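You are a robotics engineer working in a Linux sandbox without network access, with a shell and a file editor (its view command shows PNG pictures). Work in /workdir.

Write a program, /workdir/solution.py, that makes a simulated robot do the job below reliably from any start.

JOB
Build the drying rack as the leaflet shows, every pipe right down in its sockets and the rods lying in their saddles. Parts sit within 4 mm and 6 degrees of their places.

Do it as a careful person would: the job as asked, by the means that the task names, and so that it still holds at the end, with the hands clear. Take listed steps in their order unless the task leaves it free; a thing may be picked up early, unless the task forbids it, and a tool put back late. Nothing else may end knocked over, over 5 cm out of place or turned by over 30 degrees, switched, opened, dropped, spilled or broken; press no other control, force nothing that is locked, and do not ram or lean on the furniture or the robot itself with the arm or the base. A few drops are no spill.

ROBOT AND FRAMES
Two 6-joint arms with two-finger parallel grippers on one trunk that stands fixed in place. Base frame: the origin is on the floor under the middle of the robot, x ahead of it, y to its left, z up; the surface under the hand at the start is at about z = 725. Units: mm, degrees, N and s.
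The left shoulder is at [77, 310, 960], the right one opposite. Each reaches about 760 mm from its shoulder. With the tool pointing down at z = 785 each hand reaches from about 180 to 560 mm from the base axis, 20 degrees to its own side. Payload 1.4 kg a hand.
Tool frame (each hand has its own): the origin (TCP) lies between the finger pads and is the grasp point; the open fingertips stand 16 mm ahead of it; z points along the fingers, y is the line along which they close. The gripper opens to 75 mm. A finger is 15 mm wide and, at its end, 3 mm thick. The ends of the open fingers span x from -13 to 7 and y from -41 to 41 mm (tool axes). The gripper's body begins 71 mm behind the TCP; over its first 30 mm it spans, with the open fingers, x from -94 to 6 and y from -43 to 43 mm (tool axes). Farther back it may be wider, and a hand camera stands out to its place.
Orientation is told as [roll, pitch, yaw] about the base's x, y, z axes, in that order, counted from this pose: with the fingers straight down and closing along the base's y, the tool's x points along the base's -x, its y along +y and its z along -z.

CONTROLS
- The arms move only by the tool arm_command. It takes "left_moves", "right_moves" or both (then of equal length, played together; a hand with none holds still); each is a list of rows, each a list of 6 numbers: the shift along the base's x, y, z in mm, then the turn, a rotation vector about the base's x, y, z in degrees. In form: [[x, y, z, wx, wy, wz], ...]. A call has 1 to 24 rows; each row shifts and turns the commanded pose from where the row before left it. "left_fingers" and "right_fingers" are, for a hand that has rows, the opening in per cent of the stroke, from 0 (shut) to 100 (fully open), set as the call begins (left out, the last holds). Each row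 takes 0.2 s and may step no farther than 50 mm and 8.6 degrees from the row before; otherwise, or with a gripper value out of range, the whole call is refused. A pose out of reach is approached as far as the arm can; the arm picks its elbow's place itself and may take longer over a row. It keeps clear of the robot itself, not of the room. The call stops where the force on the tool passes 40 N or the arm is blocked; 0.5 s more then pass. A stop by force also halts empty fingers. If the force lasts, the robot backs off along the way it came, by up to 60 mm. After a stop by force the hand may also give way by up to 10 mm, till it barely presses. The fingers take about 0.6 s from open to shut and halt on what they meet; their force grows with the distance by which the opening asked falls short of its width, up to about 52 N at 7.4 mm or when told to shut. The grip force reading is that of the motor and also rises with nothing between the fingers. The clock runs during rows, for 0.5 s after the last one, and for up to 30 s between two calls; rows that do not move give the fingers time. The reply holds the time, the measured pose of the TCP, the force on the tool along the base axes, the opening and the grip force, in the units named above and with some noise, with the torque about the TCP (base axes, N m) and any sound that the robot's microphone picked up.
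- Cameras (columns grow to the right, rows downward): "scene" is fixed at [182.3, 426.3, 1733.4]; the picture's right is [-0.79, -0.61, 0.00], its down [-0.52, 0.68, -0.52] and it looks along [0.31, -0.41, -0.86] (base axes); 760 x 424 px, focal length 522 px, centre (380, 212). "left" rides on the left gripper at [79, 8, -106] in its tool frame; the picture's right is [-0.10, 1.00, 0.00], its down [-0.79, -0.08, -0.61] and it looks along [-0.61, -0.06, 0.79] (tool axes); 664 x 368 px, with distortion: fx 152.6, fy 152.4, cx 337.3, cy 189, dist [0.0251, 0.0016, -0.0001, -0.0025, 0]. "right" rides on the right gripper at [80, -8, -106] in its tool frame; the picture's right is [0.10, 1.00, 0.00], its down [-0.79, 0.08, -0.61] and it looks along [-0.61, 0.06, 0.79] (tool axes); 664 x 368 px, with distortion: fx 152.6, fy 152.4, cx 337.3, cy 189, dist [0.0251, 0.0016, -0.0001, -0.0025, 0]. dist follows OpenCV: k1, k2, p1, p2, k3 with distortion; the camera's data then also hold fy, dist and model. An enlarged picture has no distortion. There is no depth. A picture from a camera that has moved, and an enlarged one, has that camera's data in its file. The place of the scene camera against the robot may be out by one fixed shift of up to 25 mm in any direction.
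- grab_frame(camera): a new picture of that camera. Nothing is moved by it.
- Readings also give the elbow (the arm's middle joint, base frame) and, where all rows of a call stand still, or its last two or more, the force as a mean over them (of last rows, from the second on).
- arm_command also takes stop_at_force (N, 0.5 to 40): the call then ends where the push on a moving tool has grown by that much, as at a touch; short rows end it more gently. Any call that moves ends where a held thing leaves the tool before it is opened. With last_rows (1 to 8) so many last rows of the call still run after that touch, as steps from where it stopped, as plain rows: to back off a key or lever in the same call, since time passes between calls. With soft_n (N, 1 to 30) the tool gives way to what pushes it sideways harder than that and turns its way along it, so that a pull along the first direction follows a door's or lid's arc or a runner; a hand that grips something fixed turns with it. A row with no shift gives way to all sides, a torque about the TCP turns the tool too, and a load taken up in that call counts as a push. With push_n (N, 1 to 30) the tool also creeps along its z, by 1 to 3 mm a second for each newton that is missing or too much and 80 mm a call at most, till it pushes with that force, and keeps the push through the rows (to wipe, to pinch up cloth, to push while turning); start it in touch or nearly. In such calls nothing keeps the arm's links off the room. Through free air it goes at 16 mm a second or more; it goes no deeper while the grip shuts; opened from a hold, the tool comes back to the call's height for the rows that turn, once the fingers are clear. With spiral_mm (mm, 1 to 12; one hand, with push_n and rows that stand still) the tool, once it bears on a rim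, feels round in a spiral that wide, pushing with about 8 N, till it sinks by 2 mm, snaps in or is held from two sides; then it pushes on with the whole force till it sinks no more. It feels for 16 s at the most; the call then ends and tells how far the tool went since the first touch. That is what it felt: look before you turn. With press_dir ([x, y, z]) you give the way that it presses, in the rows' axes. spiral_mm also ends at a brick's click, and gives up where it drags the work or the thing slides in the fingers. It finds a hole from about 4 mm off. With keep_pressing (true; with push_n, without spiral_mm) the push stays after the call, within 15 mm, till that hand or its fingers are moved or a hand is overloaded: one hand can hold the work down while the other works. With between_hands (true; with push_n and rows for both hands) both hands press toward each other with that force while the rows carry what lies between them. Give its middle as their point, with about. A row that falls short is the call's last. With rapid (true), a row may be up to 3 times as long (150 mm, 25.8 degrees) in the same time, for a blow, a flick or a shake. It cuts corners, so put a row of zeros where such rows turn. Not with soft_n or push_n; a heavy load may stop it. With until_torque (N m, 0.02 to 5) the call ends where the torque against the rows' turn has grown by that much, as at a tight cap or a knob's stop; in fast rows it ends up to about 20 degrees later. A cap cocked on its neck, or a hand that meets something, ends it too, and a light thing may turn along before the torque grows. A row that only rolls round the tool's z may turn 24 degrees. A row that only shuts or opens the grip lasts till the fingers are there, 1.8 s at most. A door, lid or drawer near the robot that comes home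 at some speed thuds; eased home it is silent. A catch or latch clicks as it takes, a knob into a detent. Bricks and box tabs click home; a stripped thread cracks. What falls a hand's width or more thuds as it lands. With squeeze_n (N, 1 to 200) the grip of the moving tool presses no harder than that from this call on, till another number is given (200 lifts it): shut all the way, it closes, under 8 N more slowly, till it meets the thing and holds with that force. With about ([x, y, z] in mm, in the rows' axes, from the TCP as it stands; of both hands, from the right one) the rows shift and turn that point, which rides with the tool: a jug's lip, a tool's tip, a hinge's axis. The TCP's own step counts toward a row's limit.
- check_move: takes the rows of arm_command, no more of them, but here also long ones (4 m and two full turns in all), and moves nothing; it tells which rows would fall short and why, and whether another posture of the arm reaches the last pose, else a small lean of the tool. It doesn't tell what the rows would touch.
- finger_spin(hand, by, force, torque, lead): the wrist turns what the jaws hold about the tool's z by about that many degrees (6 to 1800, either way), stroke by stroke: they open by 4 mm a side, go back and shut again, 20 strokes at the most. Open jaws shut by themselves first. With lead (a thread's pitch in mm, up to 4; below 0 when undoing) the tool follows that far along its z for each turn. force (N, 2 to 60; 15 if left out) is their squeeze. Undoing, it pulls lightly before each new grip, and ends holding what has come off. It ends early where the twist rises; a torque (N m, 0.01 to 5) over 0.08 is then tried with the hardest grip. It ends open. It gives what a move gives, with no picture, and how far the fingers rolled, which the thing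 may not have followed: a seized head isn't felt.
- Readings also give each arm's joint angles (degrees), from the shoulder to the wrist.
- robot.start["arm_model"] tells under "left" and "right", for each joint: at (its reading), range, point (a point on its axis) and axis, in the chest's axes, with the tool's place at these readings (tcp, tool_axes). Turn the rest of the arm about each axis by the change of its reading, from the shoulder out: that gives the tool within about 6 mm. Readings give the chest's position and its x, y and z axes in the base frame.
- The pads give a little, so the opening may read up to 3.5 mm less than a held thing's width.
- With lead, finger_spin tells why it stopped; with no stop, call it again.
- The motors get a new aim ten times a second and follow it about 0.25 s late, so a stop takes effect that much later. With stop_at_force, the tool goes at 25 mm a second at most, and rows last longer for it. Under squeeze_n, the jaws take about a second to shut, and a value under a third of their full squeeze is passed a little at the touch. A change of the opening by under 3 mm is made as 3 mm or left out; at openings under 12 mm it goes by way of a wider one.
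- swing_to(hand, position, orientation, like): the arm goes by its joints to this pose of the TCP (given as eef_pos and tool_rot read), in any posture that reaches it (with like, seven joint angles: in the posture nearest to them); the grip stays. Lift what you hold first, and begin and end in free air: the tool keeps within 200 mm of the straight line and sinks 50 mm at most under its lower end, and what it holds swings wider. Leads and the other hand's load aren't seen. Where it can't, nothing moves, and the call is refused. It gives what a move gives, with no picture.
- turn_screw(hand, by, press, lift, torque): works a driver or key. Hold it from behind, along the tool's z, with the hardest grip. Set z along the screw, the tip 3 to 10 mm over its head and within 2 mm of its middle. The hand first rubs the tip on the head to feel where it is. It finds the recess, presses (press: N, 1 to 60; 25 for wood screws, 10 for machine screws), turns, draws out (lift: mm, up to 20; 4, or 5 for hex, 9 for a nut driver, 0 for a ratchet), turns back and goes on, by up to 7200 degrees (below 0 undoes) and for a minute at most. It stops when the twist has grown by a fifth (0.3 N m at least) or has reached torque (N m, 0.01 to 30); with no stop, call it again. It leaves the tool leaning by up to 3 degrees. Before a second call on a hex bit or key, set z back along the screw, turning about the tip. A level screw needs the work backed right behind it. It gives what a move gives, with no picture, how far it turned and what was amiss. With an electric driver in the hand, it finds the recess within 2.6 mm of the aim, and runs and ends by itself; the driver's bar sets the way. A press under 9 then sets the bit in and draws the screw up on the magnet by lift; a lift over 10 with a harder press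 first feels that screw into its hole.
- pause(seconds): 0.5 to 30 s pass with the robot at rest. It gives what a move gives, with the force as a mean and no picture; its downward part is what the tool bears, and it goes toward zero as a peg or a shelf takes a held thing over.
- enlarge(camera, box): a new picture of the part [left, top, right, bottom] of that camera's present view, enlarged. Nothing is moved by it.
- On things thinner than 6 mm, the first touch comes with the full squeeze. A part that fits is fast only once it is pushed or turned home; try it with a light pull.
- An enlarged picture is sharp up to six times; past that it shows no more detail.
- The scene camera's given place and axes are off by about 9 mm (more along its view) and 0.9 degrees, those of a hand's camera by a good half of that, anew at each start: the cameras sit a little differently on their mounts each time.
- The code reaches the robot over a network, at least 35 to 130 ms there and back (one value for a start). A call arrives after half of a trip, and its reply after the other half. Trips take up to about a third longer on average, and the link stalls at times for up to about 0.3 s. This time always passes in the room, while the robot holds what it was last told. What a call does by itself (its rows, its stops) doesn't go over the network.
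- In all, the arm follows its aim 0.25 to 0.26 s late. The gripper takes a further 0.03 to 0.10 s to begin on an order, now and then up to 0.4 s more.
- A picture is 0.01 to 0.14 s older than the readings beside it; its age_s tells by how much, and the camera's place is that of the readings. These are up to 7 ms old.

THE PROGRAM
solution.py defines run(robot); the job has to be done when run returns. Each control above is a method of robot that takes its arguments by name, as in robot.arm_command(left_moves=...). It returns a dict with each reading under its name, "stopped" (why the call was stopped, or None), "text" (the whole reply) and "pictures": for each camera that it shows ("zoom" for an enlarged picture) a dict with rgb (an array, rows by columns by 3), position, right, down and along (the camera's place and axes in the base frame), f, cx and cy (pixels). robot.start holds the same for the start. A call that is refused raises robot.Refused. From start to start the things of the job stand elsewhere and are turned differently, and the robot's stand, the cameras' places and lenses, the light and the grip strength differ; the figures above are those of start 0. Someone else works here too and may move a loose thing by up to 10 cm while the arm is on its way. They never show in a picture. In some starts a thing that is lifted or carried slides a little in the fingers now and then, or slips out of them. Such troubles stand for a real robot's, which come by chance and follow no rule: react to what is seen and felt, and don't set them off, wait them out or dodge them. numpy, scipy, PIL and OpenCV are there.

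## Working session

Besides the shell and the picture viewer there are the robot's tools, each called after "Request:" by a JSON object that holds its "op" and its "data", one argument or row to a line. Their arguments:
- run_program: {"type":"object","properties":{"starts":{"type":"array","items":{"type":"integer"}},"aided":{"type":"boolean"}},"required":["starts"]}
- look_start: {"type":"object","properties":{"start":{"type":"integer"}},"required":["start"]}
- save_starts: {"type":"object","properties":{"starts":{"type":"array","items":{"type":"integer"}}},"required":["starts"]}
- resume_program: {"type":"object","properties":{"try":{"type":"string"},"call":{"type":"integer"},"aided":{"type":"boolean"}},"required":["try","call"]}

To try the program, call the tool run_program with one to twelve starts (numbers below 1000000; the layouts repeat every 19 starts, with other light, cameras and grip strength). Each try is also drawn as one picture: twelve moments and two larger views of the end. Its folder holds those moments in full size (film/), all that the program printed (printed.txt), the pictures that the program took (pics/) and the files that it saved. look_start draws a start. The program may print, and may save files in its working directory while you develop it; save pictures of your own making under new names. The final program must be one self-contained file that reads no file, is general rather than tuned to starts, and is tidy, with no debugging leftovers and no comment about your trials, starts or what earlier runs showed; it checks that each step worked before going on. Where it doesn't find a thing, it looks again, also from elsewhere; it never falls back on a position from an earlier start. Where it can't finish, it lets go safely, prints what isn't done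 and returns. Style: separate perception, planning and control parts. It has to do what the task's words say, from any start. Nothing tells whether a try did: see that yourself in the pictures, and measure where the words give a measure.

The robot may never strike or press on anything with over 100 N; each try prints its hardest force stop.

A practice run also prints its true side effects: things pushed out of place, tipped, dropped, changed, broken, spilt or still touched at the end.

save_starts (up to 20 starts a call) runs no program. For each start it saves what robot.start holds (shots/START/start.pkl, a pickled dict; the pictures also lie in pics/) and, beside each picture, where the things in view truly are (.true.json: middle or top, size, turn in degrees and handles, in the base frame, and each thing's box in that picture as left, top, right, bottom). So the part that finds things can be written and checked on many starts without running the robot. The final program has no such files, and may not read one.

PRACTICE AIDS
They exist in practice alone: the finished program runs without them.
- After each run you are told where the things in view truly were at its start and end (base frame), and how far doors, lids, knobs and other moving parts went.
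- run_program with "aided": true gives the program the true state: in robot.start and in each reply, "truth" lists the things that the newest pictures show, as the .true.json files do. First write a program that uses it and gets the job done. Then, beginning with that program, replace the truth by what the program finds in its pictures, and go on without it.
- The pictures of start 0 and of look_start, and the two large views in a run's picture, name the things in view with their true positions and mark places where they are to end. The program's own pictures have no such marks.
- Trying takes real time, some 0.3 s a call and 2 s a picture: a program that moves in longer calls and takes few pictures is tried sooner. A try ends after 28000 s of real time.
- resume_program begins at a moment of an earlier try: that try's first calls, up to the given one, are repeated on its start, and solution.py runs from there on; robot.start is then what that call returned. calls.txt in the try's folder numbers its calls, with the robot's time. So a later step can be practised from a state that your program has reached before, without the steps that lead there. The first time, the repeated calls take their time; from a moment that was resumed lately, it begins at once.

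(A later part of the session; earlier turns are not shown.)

```bash
cd /workdir; ls; wc -l src/*.py tmp/*.py; cat build.sh
```

```text
__pycache__
bak
build.sh
pics
runs
shots
solution.py
src
start0
tmp
    98 src/a_geom.py
   178 src/b_shapes.py
   139 src/c_parts.py
    81 src/d_kin.py
   209 src/e_vision.py
   145 src/f_world.py
    81 src/g_eyes.py
   188 src/i_plan.py
   123 src/j_control.py
   108 src/k_job.py
    14 tmp/an1.py
    24 tmp/an2.py
    20 tmp/an3.py
    37 tmp/an4.py
    16 tmp/an5.py
    24 tmp/an6.py
    50 tmp/an7.py
    43 tmp/an8.py
    16 tmp/an9.py
    49 tmp/body1.py
    20 tmp/dev.py
    44 tmp/dims.py
    50 tmp/exp1.py
    26 tmp/exp2.py
    19 tmp/exp3.py
    20 tmp/exp4.py
    42 tmp/exp5.py
    20 tmp/exp6.py
    36 tmp/kin0.py
    14 tmp/lib.py
     9 tmp/mont.py
    16 tmp/plot.py
     5 tmp/t1.py
    10 tmp/t2.py
    29 tmp/t3.py
    11 tmp/t4.py
    12 tmp/t5.py
    12 tmp/t6.py
    24 tmp/truth.py
    50 tmp/vis0.py
  2112 total
#!/bin/bash
# build.sh [extra files]: concatenates the parts into solution.py
cd /workdir; cat src/[a-y]_*.py "$@" > solution.py; python3 -m py_compile solution.py && wc -l solution.py
```

```bash
cd /workdir; cat src/a_geom.py src/b_shapes.py src/c_parts.py src/d_kin.py
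```

```text
import copy
import functools
import itertools

import numpy as np
import cv2
from scipy.spatial import ConvexHull

cv2.setNumThreads(1)

# ======================================================================================
# Geometry.  Poses are 4x4 matrices, lengths mm, angles radians unless a name says deg.
# ======================================================================================

DEG = np.pi / 180
EX, EY, EZ = np.eye(3)


def unit(v):
    return v / np.maximum(np.linalg.norm(v, axis=-1, keepdims=True), 1e-12)


def rot(v):
    """Rotation matrix of a rotation vector."""
    return cv2.Rodrigues(np.asarray(v, float))[0]


def rotvec(R):
    """Rotation vector of a rotation matrix."""
    v = 0.5 * np.array([R[2, 1] - R[1, 2], R[0, 2] - R[2, 0], R[1, 0] - R[0, 1]])
    s, c = np.linalg.norm(v), 0.5 * (np.trace(R) - 1)
    if s < 1e-4 and c < 0:
        return cv2.Rodrigues(np.ascontiguousarray(R))[0].ravel()
    return v * (np.arctan2(s, c) / s) if s > 1e-9 else v


def pose(p=(0, 0, 0), R=None):
    T = np.eye(4)
    T[:3, 3] = p
    if R is not None:
        T[:3, :3] = R
    return T


def flat_pose(x, y, z, yaw):
    return pose((x, y, z), rot(EZ * yaw))


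def yaw_of(T):
    return np.arctan2(T[1, 0], T[0, 0])


def inv(T):
    return pose(-T[:3, :3].T @ T[:3, 3], T[:3, :3].T)


def apply(T, P):
    return np.asarray(P) @ T[:3, :3].T + T[:3, 3]


def shifted(T, d):
    return pose(T[:3, 3] + d, T[:3, :3])


def nudged(T, x):
    """T shifted by x[:3] and turned about its own origin by x[3:], both in the outer axes."""
    return pose(T[:3, 3] + x[:3], rot(x[3:]) @ T[:3, :3])


def difference(A, B):
    """The nudge that takes B to A."""
    return np.r_[A[:3, 3] - B[:3, 3], rotvec(A[:3, :3] @ B[:3, :3].T)]


def blend(A, B, t):
    return nudged(A, difference(B, A) * t)


def orthonormal(M):
    U, _, V = np.linalg.svd(M)
    return U @ V


def cross(a, b):
    return np.stack([a[..., 1] * b[..., 2] - a[..., 2] * b[..., 1], a[..., 2] * b[..., 0] - a[..., 0] * b[..., 2],
                     a[..., 0] * b[..., 1] - a[..., 1] * b[..., 0]], -1)


def turn_between(a, b):
    """The smallest rotation vector that takes direction a to direction b."""
    v = cross(unit(a), unit(b))
    return unit(v) * np.arctan2(np.linalg.norm(v), unit(a) @ unit(b))


def wrap(angle, period=2 * np.pi):
    return (angle + period / 2) % period - period / 2


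# ======================================================================================
# Shapes: solids that give their visible edges, hide what lies behind them, and tell distances.
# An edge sample is a row [point, tangent, direction into the solid's face, 1 if that side is the brighter].
# ======================================================================================

def line_samples(a, b, inward, bright, step):
    n = max(int(np.linalg.norm(b - a) / step), 1)
    t = (np.arange(n)[:, None] + 0.5) / n
    return np.hstack([a + t * (b - a), np.tile(np.r_[unit(b - a), inward, bright], (n, 1))])


def ring_samples(centre, u, v, radius, bright, step, sign=1):
    n = int(np.clip(2 * np.pi * radius / step, 12, 90))
    t = np.arange(n)[:, None] * (2 * np.pi / n)
    out = np.cos(t) * u + np.sin(t) * v
    return np.hstack([centre + radius * out, np.cos(t) * v - np.sin(t) * u, -sign * out, np.full((n, 1), bright)])


class Tube:
    """A cylinder from a to b. ends names the outer rims to be seen, bores gives the bore radius at each end."""

    def __init__(self, a, b, radius, ends=(True, True), bores=(0, 0), sides=True, bright=0):
        self.a, self.b, self.radius, self.bright = np.array(a, float), np.array(b, float), radius, bright
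        self.ends, self.bores, self.sides = ends, bores, sides
        self.length = np.linalg.norm(self.b - self.a)
        self.axis = (self.b - self.a) / self.length
        self.u = unit(cross(self.axis, EX if abs(self.axis[0]) < 0.9 else EY))
        self.v = cross(self.axis, self.u)
        side = radius * np.hypot(self.u, self.v)
        self.low, self.high = np.minimum(self.a, self.b) - side, np.maximum(self.a, self.b) + side

    def edges(self, eye, step):
        out = []
        height = (eye - self.a) @ self.axis
        radial = eye - self.a - height * self.axis
        far = np.linalg.norm(radial)
        if self.sides and far > self.radius * 1.05:
            c = self.radius / far
            for s in (-1, 1):
                n = c * radial / far + s * np.sqrt(1 - c * c) * cross(self.axis, radial / far)
                out.append(line_samples(self.a + self.radius * n, self.b + self.radius * n, -n, self.bright, step))
        for centre, seen, bore, facing in zip((self.a, self.b), self.ends, self.bores,
                                              (height < -3, height > self.length + 3)):
            if seen:
                ring = ring_samples(centre, self.u, self.v, self.radius, self.bright, step)
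                out.append(ring if facing else ring[((eye - ring[:, :3]) * ring[:, 6:9]).sum(1) < 0])
            if bore and facing:
                out.append(ring_samples(centre, self.u, self.v, bore, 1, step, -1))
        return out

    def hides(self, eye, P, margin):
        o, d = eye - self.a, P - eye
        oh, dh = o @ self.axis, d @ self.axis
        dh = np.where(np.abs(dh) < 1e-9, 1e-9, dh)
        t0, t1 = (-margin - oh) / dh, (self.length + margin - oh) / dh
        A = np.maximum((d * d).sum(1) - dh * dh, 1e-9)
        B = d @ o - oh * dh
        disc = B * B - A * (o @ o - oh * oh - (self.radius + margin) ** 2)
        root = np.sqrt(np.maximum(disc, 0))
        enter = np.maximum(np.maximum(np.minimum(t0, t1), (-B - root) / A), 0)
        leave = np.minimum(np.minimum(np.maximum(t0, t1), (-B + root) / A), 1)
        return (disc > 0) & (enter < leave)

    def distance(self, P):
        h = (P - self.a) @ self.axis
        r = np.linalg.norm(P - self.a - h[:, None] * self.axis, axis=1) - self.radius
        h = np.abs(h - self.length / 2) - self.length / 2
        return np.hypot(np.maximum(r, 0), np.maximum(h, 0)) + np.minimum(np.maximum(r, h), 0)


class Box:
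    """An axis-parallel box; of its edges only those of the top face are used, if seen is set."""

    def __init__(self, low, high, seen=True):
        self.low, self.high, self.seen = np.array(low, float), np.array(high, float), seen

    def edges(self, eye, step):
        if not self.seen:
            return []
        (x0, y0, _), (x1, y1, z) = self.low, self.high
        corners = np.array([[x0, y0, z], [x1, y0, z], [x1, y1, z], [x0, y1, z]])
        return [line_samples(corners[i], corners[(i + 1) % 4], inward, 0, step * (3 if x1 - x0 > 50 else 1))
                for i, inward in enumerate((EY, -EX, -EY, EX))]

    def hides(self, eye, P, margin):
        d = P - eye
        d = np.where(np.abs(d) < 1e-9, 1e-9, d)
        t0, t1 = (self.low - margin - eye) / d, (self.high + margin - eye) / d
        return np.maximum(np.minimum(t0, t1).max(1), 0) < np.minimum(np.maximum(t0, t1).min(1), 1)

    def distance(self, P):
        d = np.maximum(self.low - P, P - self.high)
        return np.linalg.norm(np.maximum(d, 0), axis=1) + np.minimum(d.max(1), 0)


class Ball:
    def __init__(self, centre, radius):
        self.centre, self.radius = np.array(centre, float), radius
        self.low, self.high = self.centre - radius, self.centre + radius

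    def edges(self, eye, step):
        far = np.linalg.norm(eye - self.centre)
        w = (eye - self.centre) / far
        u = unit(cross(w, np.array([0.3, 0.9, 0.1])))
        c = min(self.radius / far, 0.99)
        middle, radius = self.centre + w * self.radius * c, self.radius * np.sqrt(1 - c * c)
        return [ring_samples(middle, u, cross(w, u), radius, 0, step)]

    def hides(self, eye, P, margin):
        d = P - eye
        t = np.clip(d @ (self.centre - eye) / (d * d).sum(1), 0, 1)
        return np.linalg.norm(eye + t[:, None] * d - self.centre, axis=1) < self.radius + margin

    def distance(self, P):
        return np.linalg.norm(P - self.centre, axis=1) - self.radius


class Hull:
    """The convex hull of some points; it has no edges of its own."""

    def __init__(self, points):
        self.planes = np.unique(ConvexHull(points).equations.round(6), axis=0)
        self.low, self.high = np.min(points, 0), np.max(points, 0)

    def edges(self, eye, step):
        return []

    def hides(self, eye, P, margin):
        along = (P - eye) @ self.planes[:, :3].T
        along = np.where(np.abs(along) < 1e-9, 1e-9, along)
        t = (margin - self.planes[:, 3] - self.planes[:, :3] @ eye) / along
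        return np.where(along < 0, t, 0).max(1) < np.where(along > 0, t, 1).min(1).clip(max=1)

    def distance(self, P):
        return (P @ self.planes[:, :3].T + self.planes[:, 3]).max(1)


class Outline:
    """A chain of edges round something dark that lies toward the point inside; it has no body."""

    def __init__(self, points, inside):
        self.points, self.inside = np.array(points, float), np.array(inside, float)
        self.low, self.high = self.points.min(0), self.points.max(0)

    def edges(self, eye, step):
        return [line_samples(a, b, unit((a + b) / 2 - self.inside), 1, step)
                for a, b in zip(self.points, self.points[1:])]

    def hides(self, eye, P, margin):
        return np.zeros(len(P), bool)


class Shape:
    """A set of solids in one frame, within the box from low to high."""

    def __init__(self, *solids):
        self.solids = solids
        self.low, self.high = np.min([s.low for s in solids], 0), np.max([s.high for s in solids], 0)
        self.corners = np.array(np.meshgrid(*zip(self.low, self.high))).reshape(3, -1).T
        self.box = Box(self.low, self.high)

    def hides(self, eye, P, margin=-0.4):
        hidden = self.box.hides(eye, P, margin)
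        if hidden.any():
            hidden[hidden] = np.any([s.hides(eye, P[hidden], margin) for s in self.solids], axis=0)
        return hidden

    def edges(self, eye, step):
        rows = [e for s in self.solids for e in s.edges(eye, step)]
        if not rows:
            return np.zeros((0, 10))
        rows = np.vstack(rows)
        return rows[~self.hides(eye, rows[:, :3])]

    def distance(self, P):
        return np.min([s.distance(P) for s in self.solids], axis=0)


# ======================================================================================
# The kit and the gripper.  Every loose part has its origin in its middle and z along the
# cylinder by which it is gripped; a rail's x points up, toward its saddles.
# ======================================================================================

TABLE = 725.0
BOARD = 20.0                      # thickness of the base board, on which the long pipes bottom out
SOCKET = 20.0                     # depth of every socket
CORNER_X, CORNER_Y = 120.0, 80.0  # the base's sockets, from its middle
PIPE_R, BORE_R, HUB_R, ROD_R = 10.65, 7.7, 14.58, 7.0
RAIL_AXIS = 22.0                  # height of a rail's bar over its feet
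SADDLE_Y, SADDLE_UP = 40.0, 20.0  # a seated rod's axis, from the middle of a rail's bar
LEVEL = pose(R=np.array([EZ, EY, -EX]).T)   # lays a part's z along x, with its own x up


class Kind:
    """A sort of part. rests lists its stable poses on a level surface, spots the places along z to grip it at,
    and twins the turns after which it looks the same."""

    def __init__(self, name, shape, radius, half, rests, spots, spins):
        self.name, self.shape, self.radius, self.half, self.rests = name, shape, radius, half, rests
        self.spots, self.spins = spots, spins
        self.twins = np.array([pose(R=rot(EZ * spin * DEG) @ rot(EX * flip)) for flip in (0, np.pi)
                               for spin in (range(0, 360, 10) if spins else [0])])
        tubes = [s for s in shape.solids if isinstance(s, Tube)]
        self.balls = np.array([(*p, s.radius, 10) for s in tubes for p in np.linspace(s.a, s.b, int(s.length / 14) + 2)])


def pipe_kind(name, length, bright):
    h = length / 2
    shape = Shape(Tube((0, 0, -h), (0, 0, h), PIPE_R, bores=(BORE_R, BORE_R), bright=bright))
    return Kind(name, shape, PIPE_R, h, [pose((0, 0, h)), shifted(LEVEL, EZ * PIPE_R)], (h - 14, h - 22, h - 32, 0), True)


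def rail_kind(name, tee):
    solids = [Tube((0, 0, -53.3), (0, 0, 53.3), PIPE_R, (False, False), bright=tee)]
    for s in (-1, 1):
        z = s * CORNER_Y
        solids.append(Tube((0, 0, z), (0, 0, s * 53.3), 13.25, (False, True), bright=tee))
        if tee:
            solids.append(Tube((-RAIL_AXIS, 0, z), (RAIL_AXIS, 0, z), HUB_R, bores=(11, 11), bright=1))
        else:
            solids += [Tube((-RAIL_AXIS, 0, z), (0, 0, z), HUB_R, (True, False), (11, 0)), Ball((0, 0, z), 15)]
        for wall in (s * SADDLE_Y - 11.1, s * SADDLE_Y + 8.7):
            solids.append(Box((11, -7.3, wall), (28, 7.3, wall + 2.4)))
    on_side = shifted(LEVEL @ pose(R=rot(EZ * np.pi / 2)), EZ * HUB_R)
    return Kind(name, Shape(*solids), PIPE_R, CORNER_Y + HUB_R, [shifted(LEVEL, EZ * RAIL_AXIS), on_side], (0, 15), False)


def rod_kind():
    solids = [Tube((0, 0, -131), (0, 0, 131), ROD_R, (False, False), bright=1)]
    solids += [Tube((0, 0, s * 131), (0, 0, s * 140.5), 10.4) for s in (-1, 1)]
    return Kind("rod", Shape(*solids), ROD_R, 142.0, [shifted(LEVEL, EZ * 10.4)], (0, 20, 35, 90), True)


def base_shape():
    solids = [Box((-149.2, -109.2, 0), (149.2, 109.2, BOARD))]
    for x in (-CORNER_X, CORNER_X):
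        for y in (-CORNER_Y, CORNER_Y):
            solids += [Tube((x, y, BOARD), (x, y, 23.3), 25.05, (False, True), sides=False, bright=1),
                       Tube((x, y, 23.3), (x, y, BOARD + SOCKET), HUB_R, (False, True), (0, 10.8), bright=1)]
    return Shape(*solids)


LONG, SHORT = pipe_kind("long pipe", 115, 1), pipe_kind("short pipe", 85, 0)
TEE, ELBOW, ROD = rail_kind("tee rail", 1), rail_kind("elbow rail", 0), rod_kind()
BASE = base_shape()
BLOCK = Shape(Box((-114.7, -49.7, 0), (114.7, 49.7, 12)))
BLOCK_PIPES = [(kind, pose((x, y, 12 + kind.half))) for kind, xs in ((LONG, (30, 90)), (SHORT, (-90, -30)))
               for x in xs for y in (-28, 28)]

CRADLE = Shape(Box((-23, -22, -76), (-16, 22, 76), False), *[Box((-23, -22, z - 7), (2, 22, z + 7), False) for z in (-62, 62)])
TRUNK = Shape(Box((-200, -400, 0), (125, 400, 930)))

STROKE = 75.0


def finger_outline(width):
    """The fingers' silhouette as the hand's own camera sees it, in the tool frame."""
    corners = [(-40.7, 0, -30), (-24.2, 0, -3), (-7.8, 0, 17.9), (4.7, 0, 17.9), (4.7, 2.5, 17.9), (5.5, 7, -11),
               (5.5, 21.1, -45)]
    return Shape(*[Outline([(x, s * (width / 2 + y + 0.43), z) for x, y, z in corners], (0, s * (width / 2 + 3), -15))
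                   for s in (-1, 1)])


def gripper_shape(width, with_camera):
    """What of the gripper hides things from a camera."""
    tip = [(-8, 0, 18), (5, 0, 18), (5, 3, 18), (-29, 0, -11), (6, 0, -11), (6, 7, -11), (-29, 7, -11)]
    root = tip[3:] + [(6, 0, -72), (6, 27, -58), (6, 27, -72), (-62, 0, -72), (-62, 27, -72)]
    solids = [Hull([(x, s * (width / 2 + y), z) for x, y, z in piece]) for s in (-1, 1) for piece in (tip, root)]
    solids += [Box((-94, -45, -101), (6, 45, -63)), Tube((-43, 0, -100), (-43, 0, -200), 33)]
    return Shape(*solids, *[Ball((86, 0, -115), 22), Tube((0, 0, -120), (80, 0, -120), 8)] * with_camera)


def arm_shape(joints):
    """The links between the joints' points."""
    return Shape(*[Tube(a, b, 34) for a, b in zip(joints[1:4], joints[2:5])], *[Ball(p, 46) for p in joints[1:5]])


def gripper_balls(width, side):
    """Balls [x, y, z, radius, room wanted] that fill the fingers, the body and the camera, in the tool frame."""
    rows = [(16, (-6.5, -1.5, 3.5), 1.8), (8, (-13, -5, 3), 2.3), (-2, (-21, -9, 2.5), 3.0), (-14, (-27, -13, 1), 4.3),
            (-30, (-33, -17, -2), 7.5), (-50, (-42, -24, -6), 11.5)]
    balls = [(x, s * (width / 2 + r), z, r, 2.5 + r / 2) for z, xs, r in rows for x in xs for s in (-1, 1)]
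    balls += [(x, y, -84, 19, 12) for x in (-76, -44, -12) for y in (-27, 0, 27)]
    balls += [(x, y, z, 8, 12) for x in (-87, -1) for y in (-38, 38) for z in (-74, -94)]
    balls += [(-43, 0, z, 36, 12) for z in (-125, -160, -195)]
    lens = 8 if side == "left" else -8
    balls += [(86, lens, -115, 19, 10), (60, lens * 0.7, -120, 9, 10), (38, lens * 0.4, -122, 9, 10), (16, 0, -125, 9, 10)]
    return np.array(balls, float)


class Place:
    """Where a part belongs, in the base's frame: its pose, the points at which it enters what carries it,
    the places of those carriers (None is the base), and how deep it goes in."""

    def __init__(self, kind, T, mouths, carriers, depth):
        self.kind, self.T, self.mouths, self.carriers, self.depth = kind, T, np.array(mouths, float), carriers, depth
        self.part = None


def rack_steps():
    """The leaflet's steps, each a list of places."""
    xs, ys = (-CORNER_X, CORNER_X), (-CORNER_Y, CORNER_Y)
    steps, floor, rails = [], BOARD, {x: None for x in xs}
    for pipe, rail in ((LONG, TEE), (SHORT, ELBOW)):
        top = floor + 2 * pipe.half
        bar = top - SOCKET + RAIL_AXIS
        pipes = {(x, y): Place(pipe, pose((x, y, floor + pipe.half)), [(x, y, floor + SOCKET)], [rails[x]], SOCKET)
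                 for x in xs for y in ys}
        rails = {x: Place(rail, flat_pose(x, 0, bar, np.pi / 2) @ LEVEL, [(x, y, top) for y in ys],
                          [pipes[x, y] for y in ys], SOCKET) for x in xs}
        rods = [Place(ROD, shifted(LEVEL, (0, y, bar + SADDLE_UP)), [(x, y, bar + 28) for x in xs], list(rails.values()), 15)
                for y in (-SADDLE_Y, SADDLE_Y)]
        steps += [list(pipes.values()), list(rails.values()), rods]
        floor = bar + RAIL_AXIS - SOCKET
    return steps


# ======================================================================================
# Kinematics of one arm, from the model that the robot gives.
# ======================================================================================

TOOL_DOWN = np.diag([-1.0, 1.0, -1.0])


def read_pose(reply, side):
    roll, pitch, yaw = np.array(reply[side + "_tool_rot"]) * DEG
    return pose(reply[side + "_eef_pos"], rot(EZ * yaw) @ rot(EY * pitch) @ rot(EX * roll) @ TOOL_DOWN)


def spun(v, axis, angle):
    """Vectors v turned about unit axes by an array of angles."""
    c, s = np.cos(angle)[..., None], np.sin(angle)[..., None]
    return v * c + cross(axis + 0 * c, v + 0 * c) * s + axis * (axis * v).sum(-1, keepdims=True) * (1 - c)


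def angle_about(a, b, axis):
    """The turn about axis that takes a toward b."""
    a, b = a - axis * (a * axis).sum(-1, keepdims=True), b - axis * (b * axis).sum(-1, keepdims=True)
    a, b = np.broadcast_arrays(a, b)
    return np.arctan2((cross(a, b) * axis).sum(-1), (a * b).sum(-1))


class Kinematics:
    """A base joint, three parallel joints, and two wrist joints whose axes cross."""

    def __init__(self, start, side):
        model = start["arm_model"][side]
        chest = pose(start["chest position"], np.array(start["chest axes"]).T)
        self.used = np.flatnonzero(np.linalg.norm(model["axis"], axis=1) > 0.5)
        self.q0, self.limits = np.array(model["at"])[self.used] * DEG, np.array(model["range"])[self.used] * DEG
        self.points = apply(chest, np.array(model["point"])[self.used])
        self.axes = unit(np.array(model["axis"])[self.used] @ chest[:3, :3].T)
        self.home = chest @ pose(model["tcp"], orthonormal(np.array(model["tool_axes"]).T))
        self.wrist = self.points[5] + self.axes[5] * ((self.points[4] - self.points[5]) @ self.axes[5])

    def chain(self, q):
        """The tool's pose, and each joint's axis and point."""
        T, axes, points = np.eye(4), np.zeros((6, 3)), np.zeros((6, 3))
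        for i in range(6):
            axes[i], points[i] = T[:3, :3] @ self.axes[i], apply(T, self.points[i])
            R = rot(self.axes[i] * (q[i] - self.q0[i]))
            T = T @ pose(self.points[i] - R @ self.points[i], R)
        return T @ self.home, axes, points

    def tool(self, q):
        return self.chain(q)[0]

    def jacobian(self, q):
        T, axes, points = self.chain(q)
        return np.vstack([cross(axes, T[:3, 3] - points).T, axes.T])

    def solve_many(self, T):
        """Elbow-up joint angles for an array of tool poses, and by how many mm the arm could still stretch."""
        a, p, n = self.axes, self.points, self.axes[1]
        D = T @ inv(self.home)
        R, wrist = D[..., :3, :3], D[..., :3, :3] @ self.wrist + D[..., :3, 3]
        d1 = angle_about(self.wrist - p[0], wrist - p[0], a[0])
        wrist, last, fifth = spun(wrist - p[0], a[0], -d1) + p[0], spun(R @ a[5], a[0], -d1), spun(R @ a[4], a[0], -d1)
        axis5 = unit(cross(n + 0 * last, last)) * np.sign(cross(n, a[5]) @ a[4])
        pitch = angle_about(a[4], axis5, n)
        d5, d6 = angle_about(a[5], spun(last, n, -pitch), a[4]), angle_about(axis5, fifth, last)
        reach = wrist - spun(self.wrist - p[3], n, pitch) - p[1]
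        upper, fore = p[2] - p[1], p[3] - p[2]
        lu, lf, far = np.linalg.norm(upper), np.linalg.norm(fore), np.linalg.norm(reach, axis=-1)
        bend0 = angle_about(upper, fore, n)
        d3 = np.sign(bend0) * np.arccos(np.clip((far ** 2 - lu ** 2 - lf ** 2) / (2 * lu * lf), -1, 1)) - bend0
        d2 = angle_about(upper + spun(fore, n, d3), reach, n)
        q = self.q0 + np.stack([d1, d2, d3 * (a[2] @ n), (pitch - d2 - d3) * (a[3] @ n), d5, d6], -1)
        middle = self.limits.mean(1)
        return middle + wrap(q - middle), lu + lf - far

    def solve(self, T):
        q, stretch = self.solve_many(T)
        if stretch > 2:
            q = q + np.linalg.lstsq(self.jacobian(q), difference(T, self.tool(q)), rcond=1e-6)[0]
        return q
```

```bash
cd /workdir; cat src/e_vision.py src/f_world.py src/g_eyes.py
```

```text
# ======================================================================================
# Perception 1: fitting the edges of known shapes to a picture.
# ======================================================================================

class Picture:
    """An undistorted picture with its gradients, and per edge direction the distance to the nearest edge."""

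    BINS = 16

    def __init__(self, data):
        self.rgb, self.f = data["rgb"], data["f"]
        self.centre = np.array([data["cx"], data["cy"]]) - 0.5
        self.read = camera_pose(data)
        self.size = np.array(self.rgb.shape[1::-1])
        level = (self.rgb.astype(np.float32) + 6) / np.float32(np.percentile(self.rgb[::4, ::4], 98) + 6)
        self.light = cv2.GaussianBlur(level * level, (0, 0), 1.0)
        self.gx, self.gy = gradients(self.light)
        self.tone = cv2.GaussianBlur(15 * np.sqrt(level), (0, 0), 1.0)
        self.maps = None

    def project(self, V):
        """Pixels of points given in the camera's frame."""
        return self.f * V[..., :2] / np.maximum(V[..., 2:], 5) + self.centre

    def distance_maps(self):
        """Maps 0..15: edges that brighten toward that direction; 16..23: edges of either sense."""
        if self.maps is None:
            gx, gy = gradients(self.tone)
            xx, yy, xy = (gx * gx).sum(2), (gy * gy).sum(2), (gx * gy).sum(2)
            angle, size = 0.5 * np.arctan2(2 * xy, xx - yy), np.sqrt(xx + yy)
            angle += np.pi * (gx.sum(2) * np.cos(angle) + gy.sum(2) * np.sin(angle) < 0)
            dx, dy = [(400 * size * f(angle)).astype(np.int16) for f in (np.cos, np.sin)]
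            floor = 400 * max(0.13, 3.2 * float(np.median(size[::3, ::3])))
            edge = cv2.Canny(dx, dy, floor, 1.6 * floor, L2gradient=True) > 0
            rows, cols = np.nonzero(edge)
            maps = []
            for k in range(self.BINS):
                near = np.abs(wrap(angle[rows, cols] - k * 2 * np.pi / self.BINS)) < 20 * DEG
                blank = np.ones(edge.shape, np.uint8)
                blank[rows[near], cols[near]] = 0
                maps.append(np.minimum(cv2.distanceTransform(blank, cv2.DIST_L2, 3) * 4, 255).astype(np.uint8))
            half = self.BINS // 2
            self.maps = np.array(maps + [np.minimum(maps[k], maps[k + half]) for k in range(half)])
        return self.maps

    def edge_distance(self, uv, normal_angle, bright):
        """Distance in pixels from each point to an edge of its direction; NaN outside the picture."""
        k = np.rint(normal_angle * (self.BINS / 2 / np.pi)).astype(int) % self.BINS
        k = np.where(bright, k, self.BINS + k % (self.BINS // 2))
        px = np.rint(uv).astype(int)
        u, v = np.clip(px[..., 0], 0, self.size[0] - 1), np.clip(px[..., 1], 0, self.size[1] - 1)
        return np.where((u == px[..., 0]) & (v == px[..., 1]), self.distance_maps()[k, v, u] * np.float32(0.25), np.nan)

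    def nearest_edge(self, uv, normal, bright, reach):
        """Offset along the normal to the best edge within reach, and that edge's quality from 0 to 1."""
        k = np.arange(-reach - 3, reach + 3.1, 0.5)
        X = (uv[:, None] + k[None, :, None] * normal[:, None]).astype(np.float32)
        gx, gy, light = [cv2.remap(g, X[..., 0], X[..., 1], cv2.INTER_CUBIC, borderMode=cv2.BORDER_REPLICATE)
                         for g in (self.gx, self.gy, self.light)]
        nx, ny = normal[:, 0, None, None], normal[:, 1, None, None]
        across, sideways = gx * nx + gy * ny, np.linalg.norm(gx * ny - gy * nx, axis=2)
        size = np.linalg.norm(across, axis=2)
        here, before, after = size[:, 6:-6], size[:, 5:-7], size[:, 7:-5]
        shading = np.maximum((across[:, 6:-6] * (across[:, :-12] + across[:, 12:])).sum(2) / (2 * here + 1e-9), 0)
        contrast = np.maximum(here - shading, 0) * 3.75 / np.maximum(light[:, 6:-6].mean(2), 1e-3) ** 0.75
        peak = (here >= before) & (here > after) & (sideways[:, 6:-6] < 0.45 * here) & (contrast > 0.09)
        quality = (peak & ((across[:, 6:-6].sum(2) > 0) | ~bright[:, None])) * contrast / (contrast + 0.2)
        k = k[6:-6]
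        best = np.arange(len(uv)), (quality * np.exp(-0.5 * (k / (0.7 * reach)) ** 2)).argmax(1)
        bend = np.minimum(before[best] - 2 * here[best] + after[best], -1e-9)
        return k[best[1]] + np.clip(0.25 * (before[best] - after[best]) / bend, -0.5, 0.5), quality[best]


def gradients(image):
    return cv2.Sobel(image, -1, 1, 0, scale=0.125), cv2.Sobel(image, -1, 0, 1, scale=0.125)


def camera_pose(data):
    return pose(data["position"], orthonormal(np.array([data["right"], data["down"], data["along"]]).T))


def spread(shift, turn_deg):
    """The square root of a covariance of nudges, from standard deviations (scalars or one per axis)."""
    s = np.r_[np.ones(3) * shift, np.ones(3) * turn_deg * DEG]
    return np.diag(s)[:, s > 0]


def about(root, lever):
    """The same spread where its turns go about a point at lever from the frame's origin."""
    return np.vstack([root[:3] - cross(root[3:].T, np.tile(lever, (root.shape[1], 1))).T, root[3:]])


def root_of(cov):
    values, vectors = np.linalg.eigh(cov)
    keep = values > 1e-11
    return vectors[:, keep] * np.sqrt(values[keep])


class Fit:
    """Finds the pose of one rigid group of shapes in a picture's camera frame.

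    parts: (shape, pose in the group's frame); blockers: (shape, pose in the camera's frame, margin).
    guess and root are the prior: a pose and the square root of the covariance of its nudges.
    """

    def __init__(self, picture, parts, guess, root, blockers=()):
        self.picture, self.parts, self.guess, self.root, self.blockers = picture, parts, guess, root, blockers
        self.T, self.z, self.score, self.count = guess, np.zeros(root.shape[1]), 0.0, 0
        self.info, self.pull, self.support = np.zeros((6, 6)), np.zeros(6), np.zeros((len(parts), 2))

    def samples(self, T, border=-3, spacing=5.0):
        """Visible edge samples: points from the group's origin in camera axes, tangents, normals, brightness, part."""
        pic, rows, owner = self.picture, [np.zeros((0, 10))], [np.zeros(0, int)]
        placed = [(shape, T @ local) for shape, local in self.parts]
        for k, (shape, W) in enumerate(placed):
            eye = inv(W)[:3, 3]
            e = shape.edges(eye, np.clip(spacing * np.linalg.norm(eye) / pic.f, 1.5, 6))
            rows.append(np.hstack([apply(W, e[:, :3]), e[:, 3:6] @ W[:3, :3].T, e[:, 6:9] @ W[:3, :3].T, e[:, 9:]]))
            owner.append(np.full(len(e), k))
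        E, owner = np.vstack(rows), np.concatenate(owner)
        uv = pic.project(E[:, :3])
        keep = (uv > -border).all(1) & (uv < pic.size - 1 + border).all(1) & (E[:, 2] > 25)
        E, owner = E[keep], owner[keep]
        others = [(shape, W, -0.4) for shape, W in placed] if len(placed) > 1 else []
        for shape, W, margin in others + list(self.blockers):
            if len(E):
                back = inv(W)
                keep = ~shape.hides(back[:3, 3], apply(back, E[:, :3]), margin)
                E, owner = E[keep], owner[keep]
        uv = pic.project(E[:, :3])
        tangent = unit(pic.project(E[:, :3] + 0.1 * E[:, 3:6]) - uv)
        normal = np.c_[-tangent[:, 1], tangent[:, 0]]
        normal *= np.where(((pic.project(E[:, :3] + 0.1 * E[:, 6:9]) - uv) * normal).sum(1) < 0, -1, 1)[:, None]
        return E[:, :3] - T[:3, 3], E[:, 3:6], normal, E[:, 9] > 0, owner

    def refine(self, z, reaches):
        """Gauss-Newton on the distances to nearby edges, from the prior's coordinates z."""
        pic = self.picture
        for reach in reaches:
            T = nudged(self.guess, self.root @ z)
            P, _, normal, bright, owner = self.samples(T)
            if len(P) < 10:
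                return dict(T=T, z=z, score=0.0, count=0)
            V = P + T[:3, 3]
            gap, quality = pic.nearest_edge(pic.project(V), normal, bright, reach)
            slope = np.c_[normal, -(normal * V[:, :2]).sum(1) / V[:, 2]] * (pic.f / V[:, 2:])
            full = np.hstack([slope, cross(P, slope)])
            J, step = full @ self.root, np.zeros(len(z))
            for width in reach * np.array([1.0, 0.7, 0.5, 0.45, 0.45]):
                weight = quality / (1 + ((gap - J @ step) / width) ** 2) ** 2 / (0.3 * reach + 0.6) ** 2
                step = np.linalg.solve(J.T @ (J * weight[:, None]) + np.eye(len(z)), J.T @ (weight * gap) - z)
            z = z + step
        hit = np.minimum(quality / 0.5, 1) * np.exp(-0.5 * ((gap - J @ step) / 0.8) ** 2)
        support = np.array([[hit[owner == k].sum(), (owner == k).sum()] for k in range(len(self.parts))])
        return dict(T=nudged(self.guess, self.root @ z), z=z, score=float(hit.mean()), count=len(hit),
                    info=full.T @ (full * weight[:, None]), pull=full.T @ (weight * (gap - J @ step)), support=support)

    def candidates(self, count):
        """Distinct well-matching values of z, by an annealed random search over the prior."""
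        pic, rng = self.picture, np.random.default_rng(0)
        P, _, normal, bright, _ = self.samples(self.guess, border=25)
        if len(P) < 10:
            return []
        pick = rng.permutation(len(P))[:140]
        P, bright, angle = P[pick], bright[pick], np.arctan2(normal[pick, 1], normal[pick, 0])

        def pixels(Z):
            X = Z @ self.root.T
            turned = cross(X[:, None, 3:], P[None])
            return pic.project(P + turned + 0.5 * cross(X[:, None, 3:], turned) + self.guess[:3, 3] + X[:, None, :3])

        def cost(Z, width):
            d = pic.edge_distance(pixels(Z), angle, bright)
            miss = np.where(np.isnan(d), 0.7, np.minimum(d / width, 1)).mean(1)
            return miss + 0.003 * (Z * Z).sum(1)

        n = len(self.z)
        moves = (pixels(np.eye(n) * 0.1) - pixels(np.zeros((1, n)))).reshape(n, -1) * 10 / np.sqrt(len(P))
        axes, sizes, _ = np.linalg.svd(moves, full_matrices=False)
        width = float(np.clip(sizes[0] / 3, 4, 30))
        Z = rng.normal(size=(int(np.clip(sizes[0] * 70, 300, 2500)), n)) * 1.3 * np.where(sizes > width, 1, 0.6) @ axes.T
        while True:
            Z = Z[np.argsort(cost(Z, width))]
            best = []
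            while len(Z) and len(best) < 12:
                best.append(Z[0])
                Z = Z[np.linalg.norm((Z - Z[0]) @ axes * sizes, axis=1) > max(0.7 * width, 3)]
            Z = np.array(best)
            if width <= 2.5:
                return list(Z[:count])
            width = max(width * 0.7, 2.5)
            for scale in (0.5, 0.25):
                noise = rng.normal(size=(len(Z), 25, n)) * np.minimum(scale * width / np.maximum(sizes, 1e-6), 0.6)
                noise[:, 0] = 0
                tried = Z[:, None] + noise @ axes.T
                Z = tried[np.arange(len(Z)), cost(tried.reshape(-1, n), width).reshape(len(Z), -1).argmin(1)]

    def solve(self, enough=0.62):
        """Tries the guess first, and searches the whole prior if that does not fit well enough."""
        best = self.refine(self.z, (6, 4, 2.5, 2))
        if best["score"] < enough:
            found = [best] + [self.refine(z, (4, 2.5)) for z in self.candidates(4)]
            most = max(f["count"] for f in found) + 1
            best = max(found, key=lambda f: f["score"] * (f["count"] / most) ** 0.3 - 0.002 * f["z"] @ f["z"])
            best = self.refine(best["z"], (3, 2, 2))
        self.__dict__.update(best)
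        return self


# ======================================================================================
# Perception 2: one Kalman filter over the arms' errors, the cameras' mounts and all poses.
# ======================================================================================

def lever_matrix(r):
    """Takes the nudge of a frame to that of a frame fixed to it at the offset r."""
    A = np.eye(6)
    A[:3, 3:] = [[0, r[2], -r[1]], [-r[2], 0, r[0]], [r[1], -r[0], 0]]
    return A


def both(R):
    return np.kron(np.eye(2), R)


class Body:
    """Something whose pose is known, with an uncertainty, in its parent's frame."""

    def __init__(self, world, shape, T, root, parent=None, kind=None):
        self.world, self.shape, self.T, self.parent, self.kind = world, shape, T, parent, kind
        self.cells = world.add(self, root @ root.T)

    def pose(self):
        return self.parent.pose() @ self.T if self.parent else self.T

    def jacobian(self):
        H = np.zeros((6, len(self.world.cov)))
        if self.parent:
            above = self.parent.pose()
            H = lever_matrix(above[:3, :3] @ self.T[:3, 3]) @ self.parent.jacobian()
        H[:, self.cells] = both(above[:3, :3]) if self.parent else np.eye(6)
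        return H

    def correct(self, x):
        self.T = nudged(self.T, x)


class Hand:
    """The true pose of a tool: the joint readings plus fixed offsets, and a rest that changes with the posture."""

    OFFSETS = np.array([1.8, 1.2, 1.2, 2.8, 2.2, 3.2]) * DEG
    REST = spread(1.0, 0.2)

    def __init__(self, world, start, side):
        self.world, self.side, self.kin, self.parent = world, side, Kinematics(start, side), None
        self.offsets, self.rest, self.width = np.zeros(6), np.zeros(6), STROKE
        self.q = self.kin.solve(read_pose(start, side))
        self.cells = world.add(self, np.diag(np.r_[self.OFFSETS, np.diag(self.REST)] ** 2))
        self.read_mount = inv(read_pose(start, side)) @ camera_pose(start["pictures"][side])
        self.camera = Body(world, None, self.read_mount, both(self.read_mount[:3, :3]) @ spread((3, 3, 5), 0.35), self)
        self.fingers = Body(world, None, np.eye(4), spread(0.1, 0.1), self)

    def pose(self, q=None):
        return nudged(self.kin.tool((self.q if q is None else q) + self.offsets), self.rest)

    def joints_for(self, T):
        """The readings at which the tool truly has the pose T."""
        return self.kin.solve(nudged(T, -self.rest)) - self.offsets

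    def jacobian(self):
        H = np.zeros((6, len(self.world.cov)))
        H[:, self.cells] = np.hstack([self.kin.jacobian(self.q + self.offsets), np.eye(6)])
        return H

    def correct(self, x):
        self.offsets, self.rest = self.offsets + x[:6], self.rest + x[6:]

    def moved_to(self, read):
        q = self.kin.solve(read)
        keep, cells, cov = np.exp(-np.linalg.norm(q - self.q) / 0.8), self.cells[6:], self.world.cov
        self.q, self.rest = q, self.rest * keep
        cov[cells] *= keep
        cov[:, cells] *= keep
        cov[np.ix_(cells, cells)] += (1 - keep ** 2) * self.REST ** 2


class World:
    """All that is known: the hands, the cameras, and the things on the table."""

    def __init__(self, start):
        self.nodes, self.cov, self.things, self.base = [], np.zeros((0, 0)), [], None
        self.hands = {side: Hand(self, start, side) for side in ("left", "right")}
        self.cameras = {side: hand.camera for side, hand in self.hands.items()}
        self.cameras["scene"] = Body(self, None, camera_pose(start["pictures"]["scene"]), spread(16, 1.0))

    def read(self, reply):
        for side, hand in self.hands.items():
            hand.moved_to(read_pose(reply, side))
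            hand.width = reply[side + "_width"]

    def new(self, shape, T, root, parent=None, kind=None):
        self.things.append(Body(self, shape, T, root, parent, kind))
        return self.things[-1]

    def add(self, node, cov):
        n = len(self.cov)
        self.cov = np.pad(self.cov, (0, len(cov)))
        self.cov[n:, n:] = cov
        self.nodes.append(node)
        return np.arange(n, len(self.cov))

    @staticmethod
    def relative(frame, body):
        """The pose of body in frame (None is the room), and the Jacobian of its nudges."""
        if frame is None:
            return body.pose(), body.jacobian()
        F, B = frame.pose(), body.pose()
        return inv(F) @ B, both(F[:3, :3].T) @ (body.jacobian() - lever_matrix(B[:3, 3] - F[:3, 3]) @ frame.jacobian())

    def prior(self, frame, body):
        T, H = self.relative(frame, body)
        return T, H @ self.cov @ H.T

    def observe(self, frame, body, T, info, pull=0):
        """Takes in that body was found at T in frame, with this information matrix and left-over gradient."""
        x = np.zeros(len(self.cov))
        for _ in range(3):
            guess, H = self.relative(frame, body)
            PH = self.cov @ H.T
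            gain = PH @ np.linalg.inv(np.eye(6) + info @ H @ PH)
            step = gain @ (info @ (difference(T, guess) + H @ x) + pull) - x
            for node in self.nodes:
                node.correct(step[node.cells])
            x += step
        self.cov = self.cov - gain @ info @ PH.T
        self.cov = (self.cov + self.cov.T) / 2

    def attach(self, body, parent):
        """From now on body moves with parent."""
        T, H = self.relative(parent, body)
        rows = H @ self.cov
        rows[:, body.cells] = rows @ H.T
        self.cov[body.cells], self.cov[:, body.cells] = rows, rows.T
        body.T, body.parent = T, parent

    def loosen(self, body, root):
        self.cov[np.ix_(body.cells, body.cells)] += root @ root.T

    def put(self, body, parent, T, root):
        """Forgets what was known of body and sets it at T in parent."""
        self.cov[body.cells], self.cov[:, body.cells] = 0, 0
        body.T, body.parent = T, parent
        self.loosen(body, root)


# ======================================================================================
# Perception 3: taking pictures and locating known things in them.
# ======================================================================================

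class Eyes:
    def __init__(self, robot, world):
        self.robot, self.world, self.lenses = robot, world, robot.start["pictures"]

    def pixels(self, name, points):
        """Where points of the room lie in a camera's plain picture."""
        lens, V = self.lenses[name], apply(inv(self.world.cameras[name].pose()), points)
        xy = V[:, :2] / np.maximum(V[:, 2:], 0.3 * np.linalg.norm(V, axis=1, keepdims=True))
        k1, k2 = lens.get("dist", (0, 0))[:2]
        r2 = (xy * xy).sum(1, keepdims=True)
        return lens["f"] * xy * (1 + k1 * r2 + k2 * r2 * r2) + (lens["cx"], lens["cy"])

    def take(self, name, points, margin=8.0):
        """An enlarged picture that holds these points."""
        size = np.array(self.lenses[name]["rgb"].shape[1::-1])
        uv = np.clip(self.pixels(name, points), 0, size)
        half = size * np.clip(((np.ptp(uv, axis=0) + 2 * margin) / size).max(), 1 / 6, 0.75) / 2
        middle = np.clip((uv.min(0) + uv.max(0)) / 2, half, size - half)
        box = [int(round(v)) for v in np.r_[middle - half, middle + half]]
        picture = Picture(self.robot.enlarge(camera=name, box=box)["pictures"]["zoom"])
        picture.name = name
        if name in self.world.hands:
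            hand = self.world.hands[name]
            hand.moved_to(picture.read @ inv(hand.read_mount))
        return picture

    def blockers(self, picture, skip):
        """What may hide things in this picture, in the camera's frame."""
        back = inv(self.world.cameras[picture.name].pose())
        found = [(body.shape, back @ body.pose(), 1.2) for body in self.world.things if body not in skip]
        for side, hand in self.world.hands.items():
            own = side == picture.name
            if hand.fingers not in skip:
                found.append((gripper_shape(hand.width, not own), back @ hand.pose(), 1.2 if own else 5))
            if not own:
                found.append((arm_shape(hand.kin.chain(hand.q + hand.offsets)[2]), back, 10))
        return found

    def fit(self, picture, body, wider=None):
        """Fits one body, starting from what is known of it; wider adds to that uncertainty, in the room's axes."""
        camera = self.world.cameras[picture.name]
        guess, cov = self.world.prior(camera, body)
        far = np.linalg.norm(guess[:3, 3])
        deep = np.r_[unit(guess[:3, 3]) * 0.003 * far, 0, 0, 0]
        noise = spread(0.12 + 0.00015 * far, 0.12) ** 2 + np.outer(deep, deep)
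        if wider is not None:
            wider = both(camera.pose()[:3, :3].T) @ wider
            cov = cov + wider @ wider.T
        fit = Fit(picture, [(body.shape, np.eye(4))], guess, root_of(cov + noise), self.blockers(picture, [body])).solve()
        soften = np.linalg.inv(np.eye(6) + fit.info @ noise)
        fit.info, fit.pull = soften @ fit.info, soften @ fit.pull
        return fit

    def accept(self, fit, body):
        self.world.observe(self.world.cameras[fit.picture.name], body, fit.T, fit.info, fit.pull)

    def locate(self, picture, body, least=0.4):
        fit = self.fit(picture, body)
        good = fit.count >= 25 and fit.score >= least
        if good:
            self.accept(fit, body)
        return good

    def look(self, name, bodies, points=None):
        """Locates the bodies in one new picture of them, or of the points; returns those that were seen."""
        if points is None:
            points = np.vstack([apply(body.pose(), body.shape.corners) for body in bodies])
        picture = self.take(name, points)
        return [body for body in bodies if self.locate(picture, body)]

    def see_fingers(self, side):
        """Finds how a hand's camera sits, from the outline of its fingers."""
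        hand = self.world.hands[side]
        hand.fingers.shape = finger_outline(hand.width)
        return bool(self.look(side, [hand.fingers]))
```

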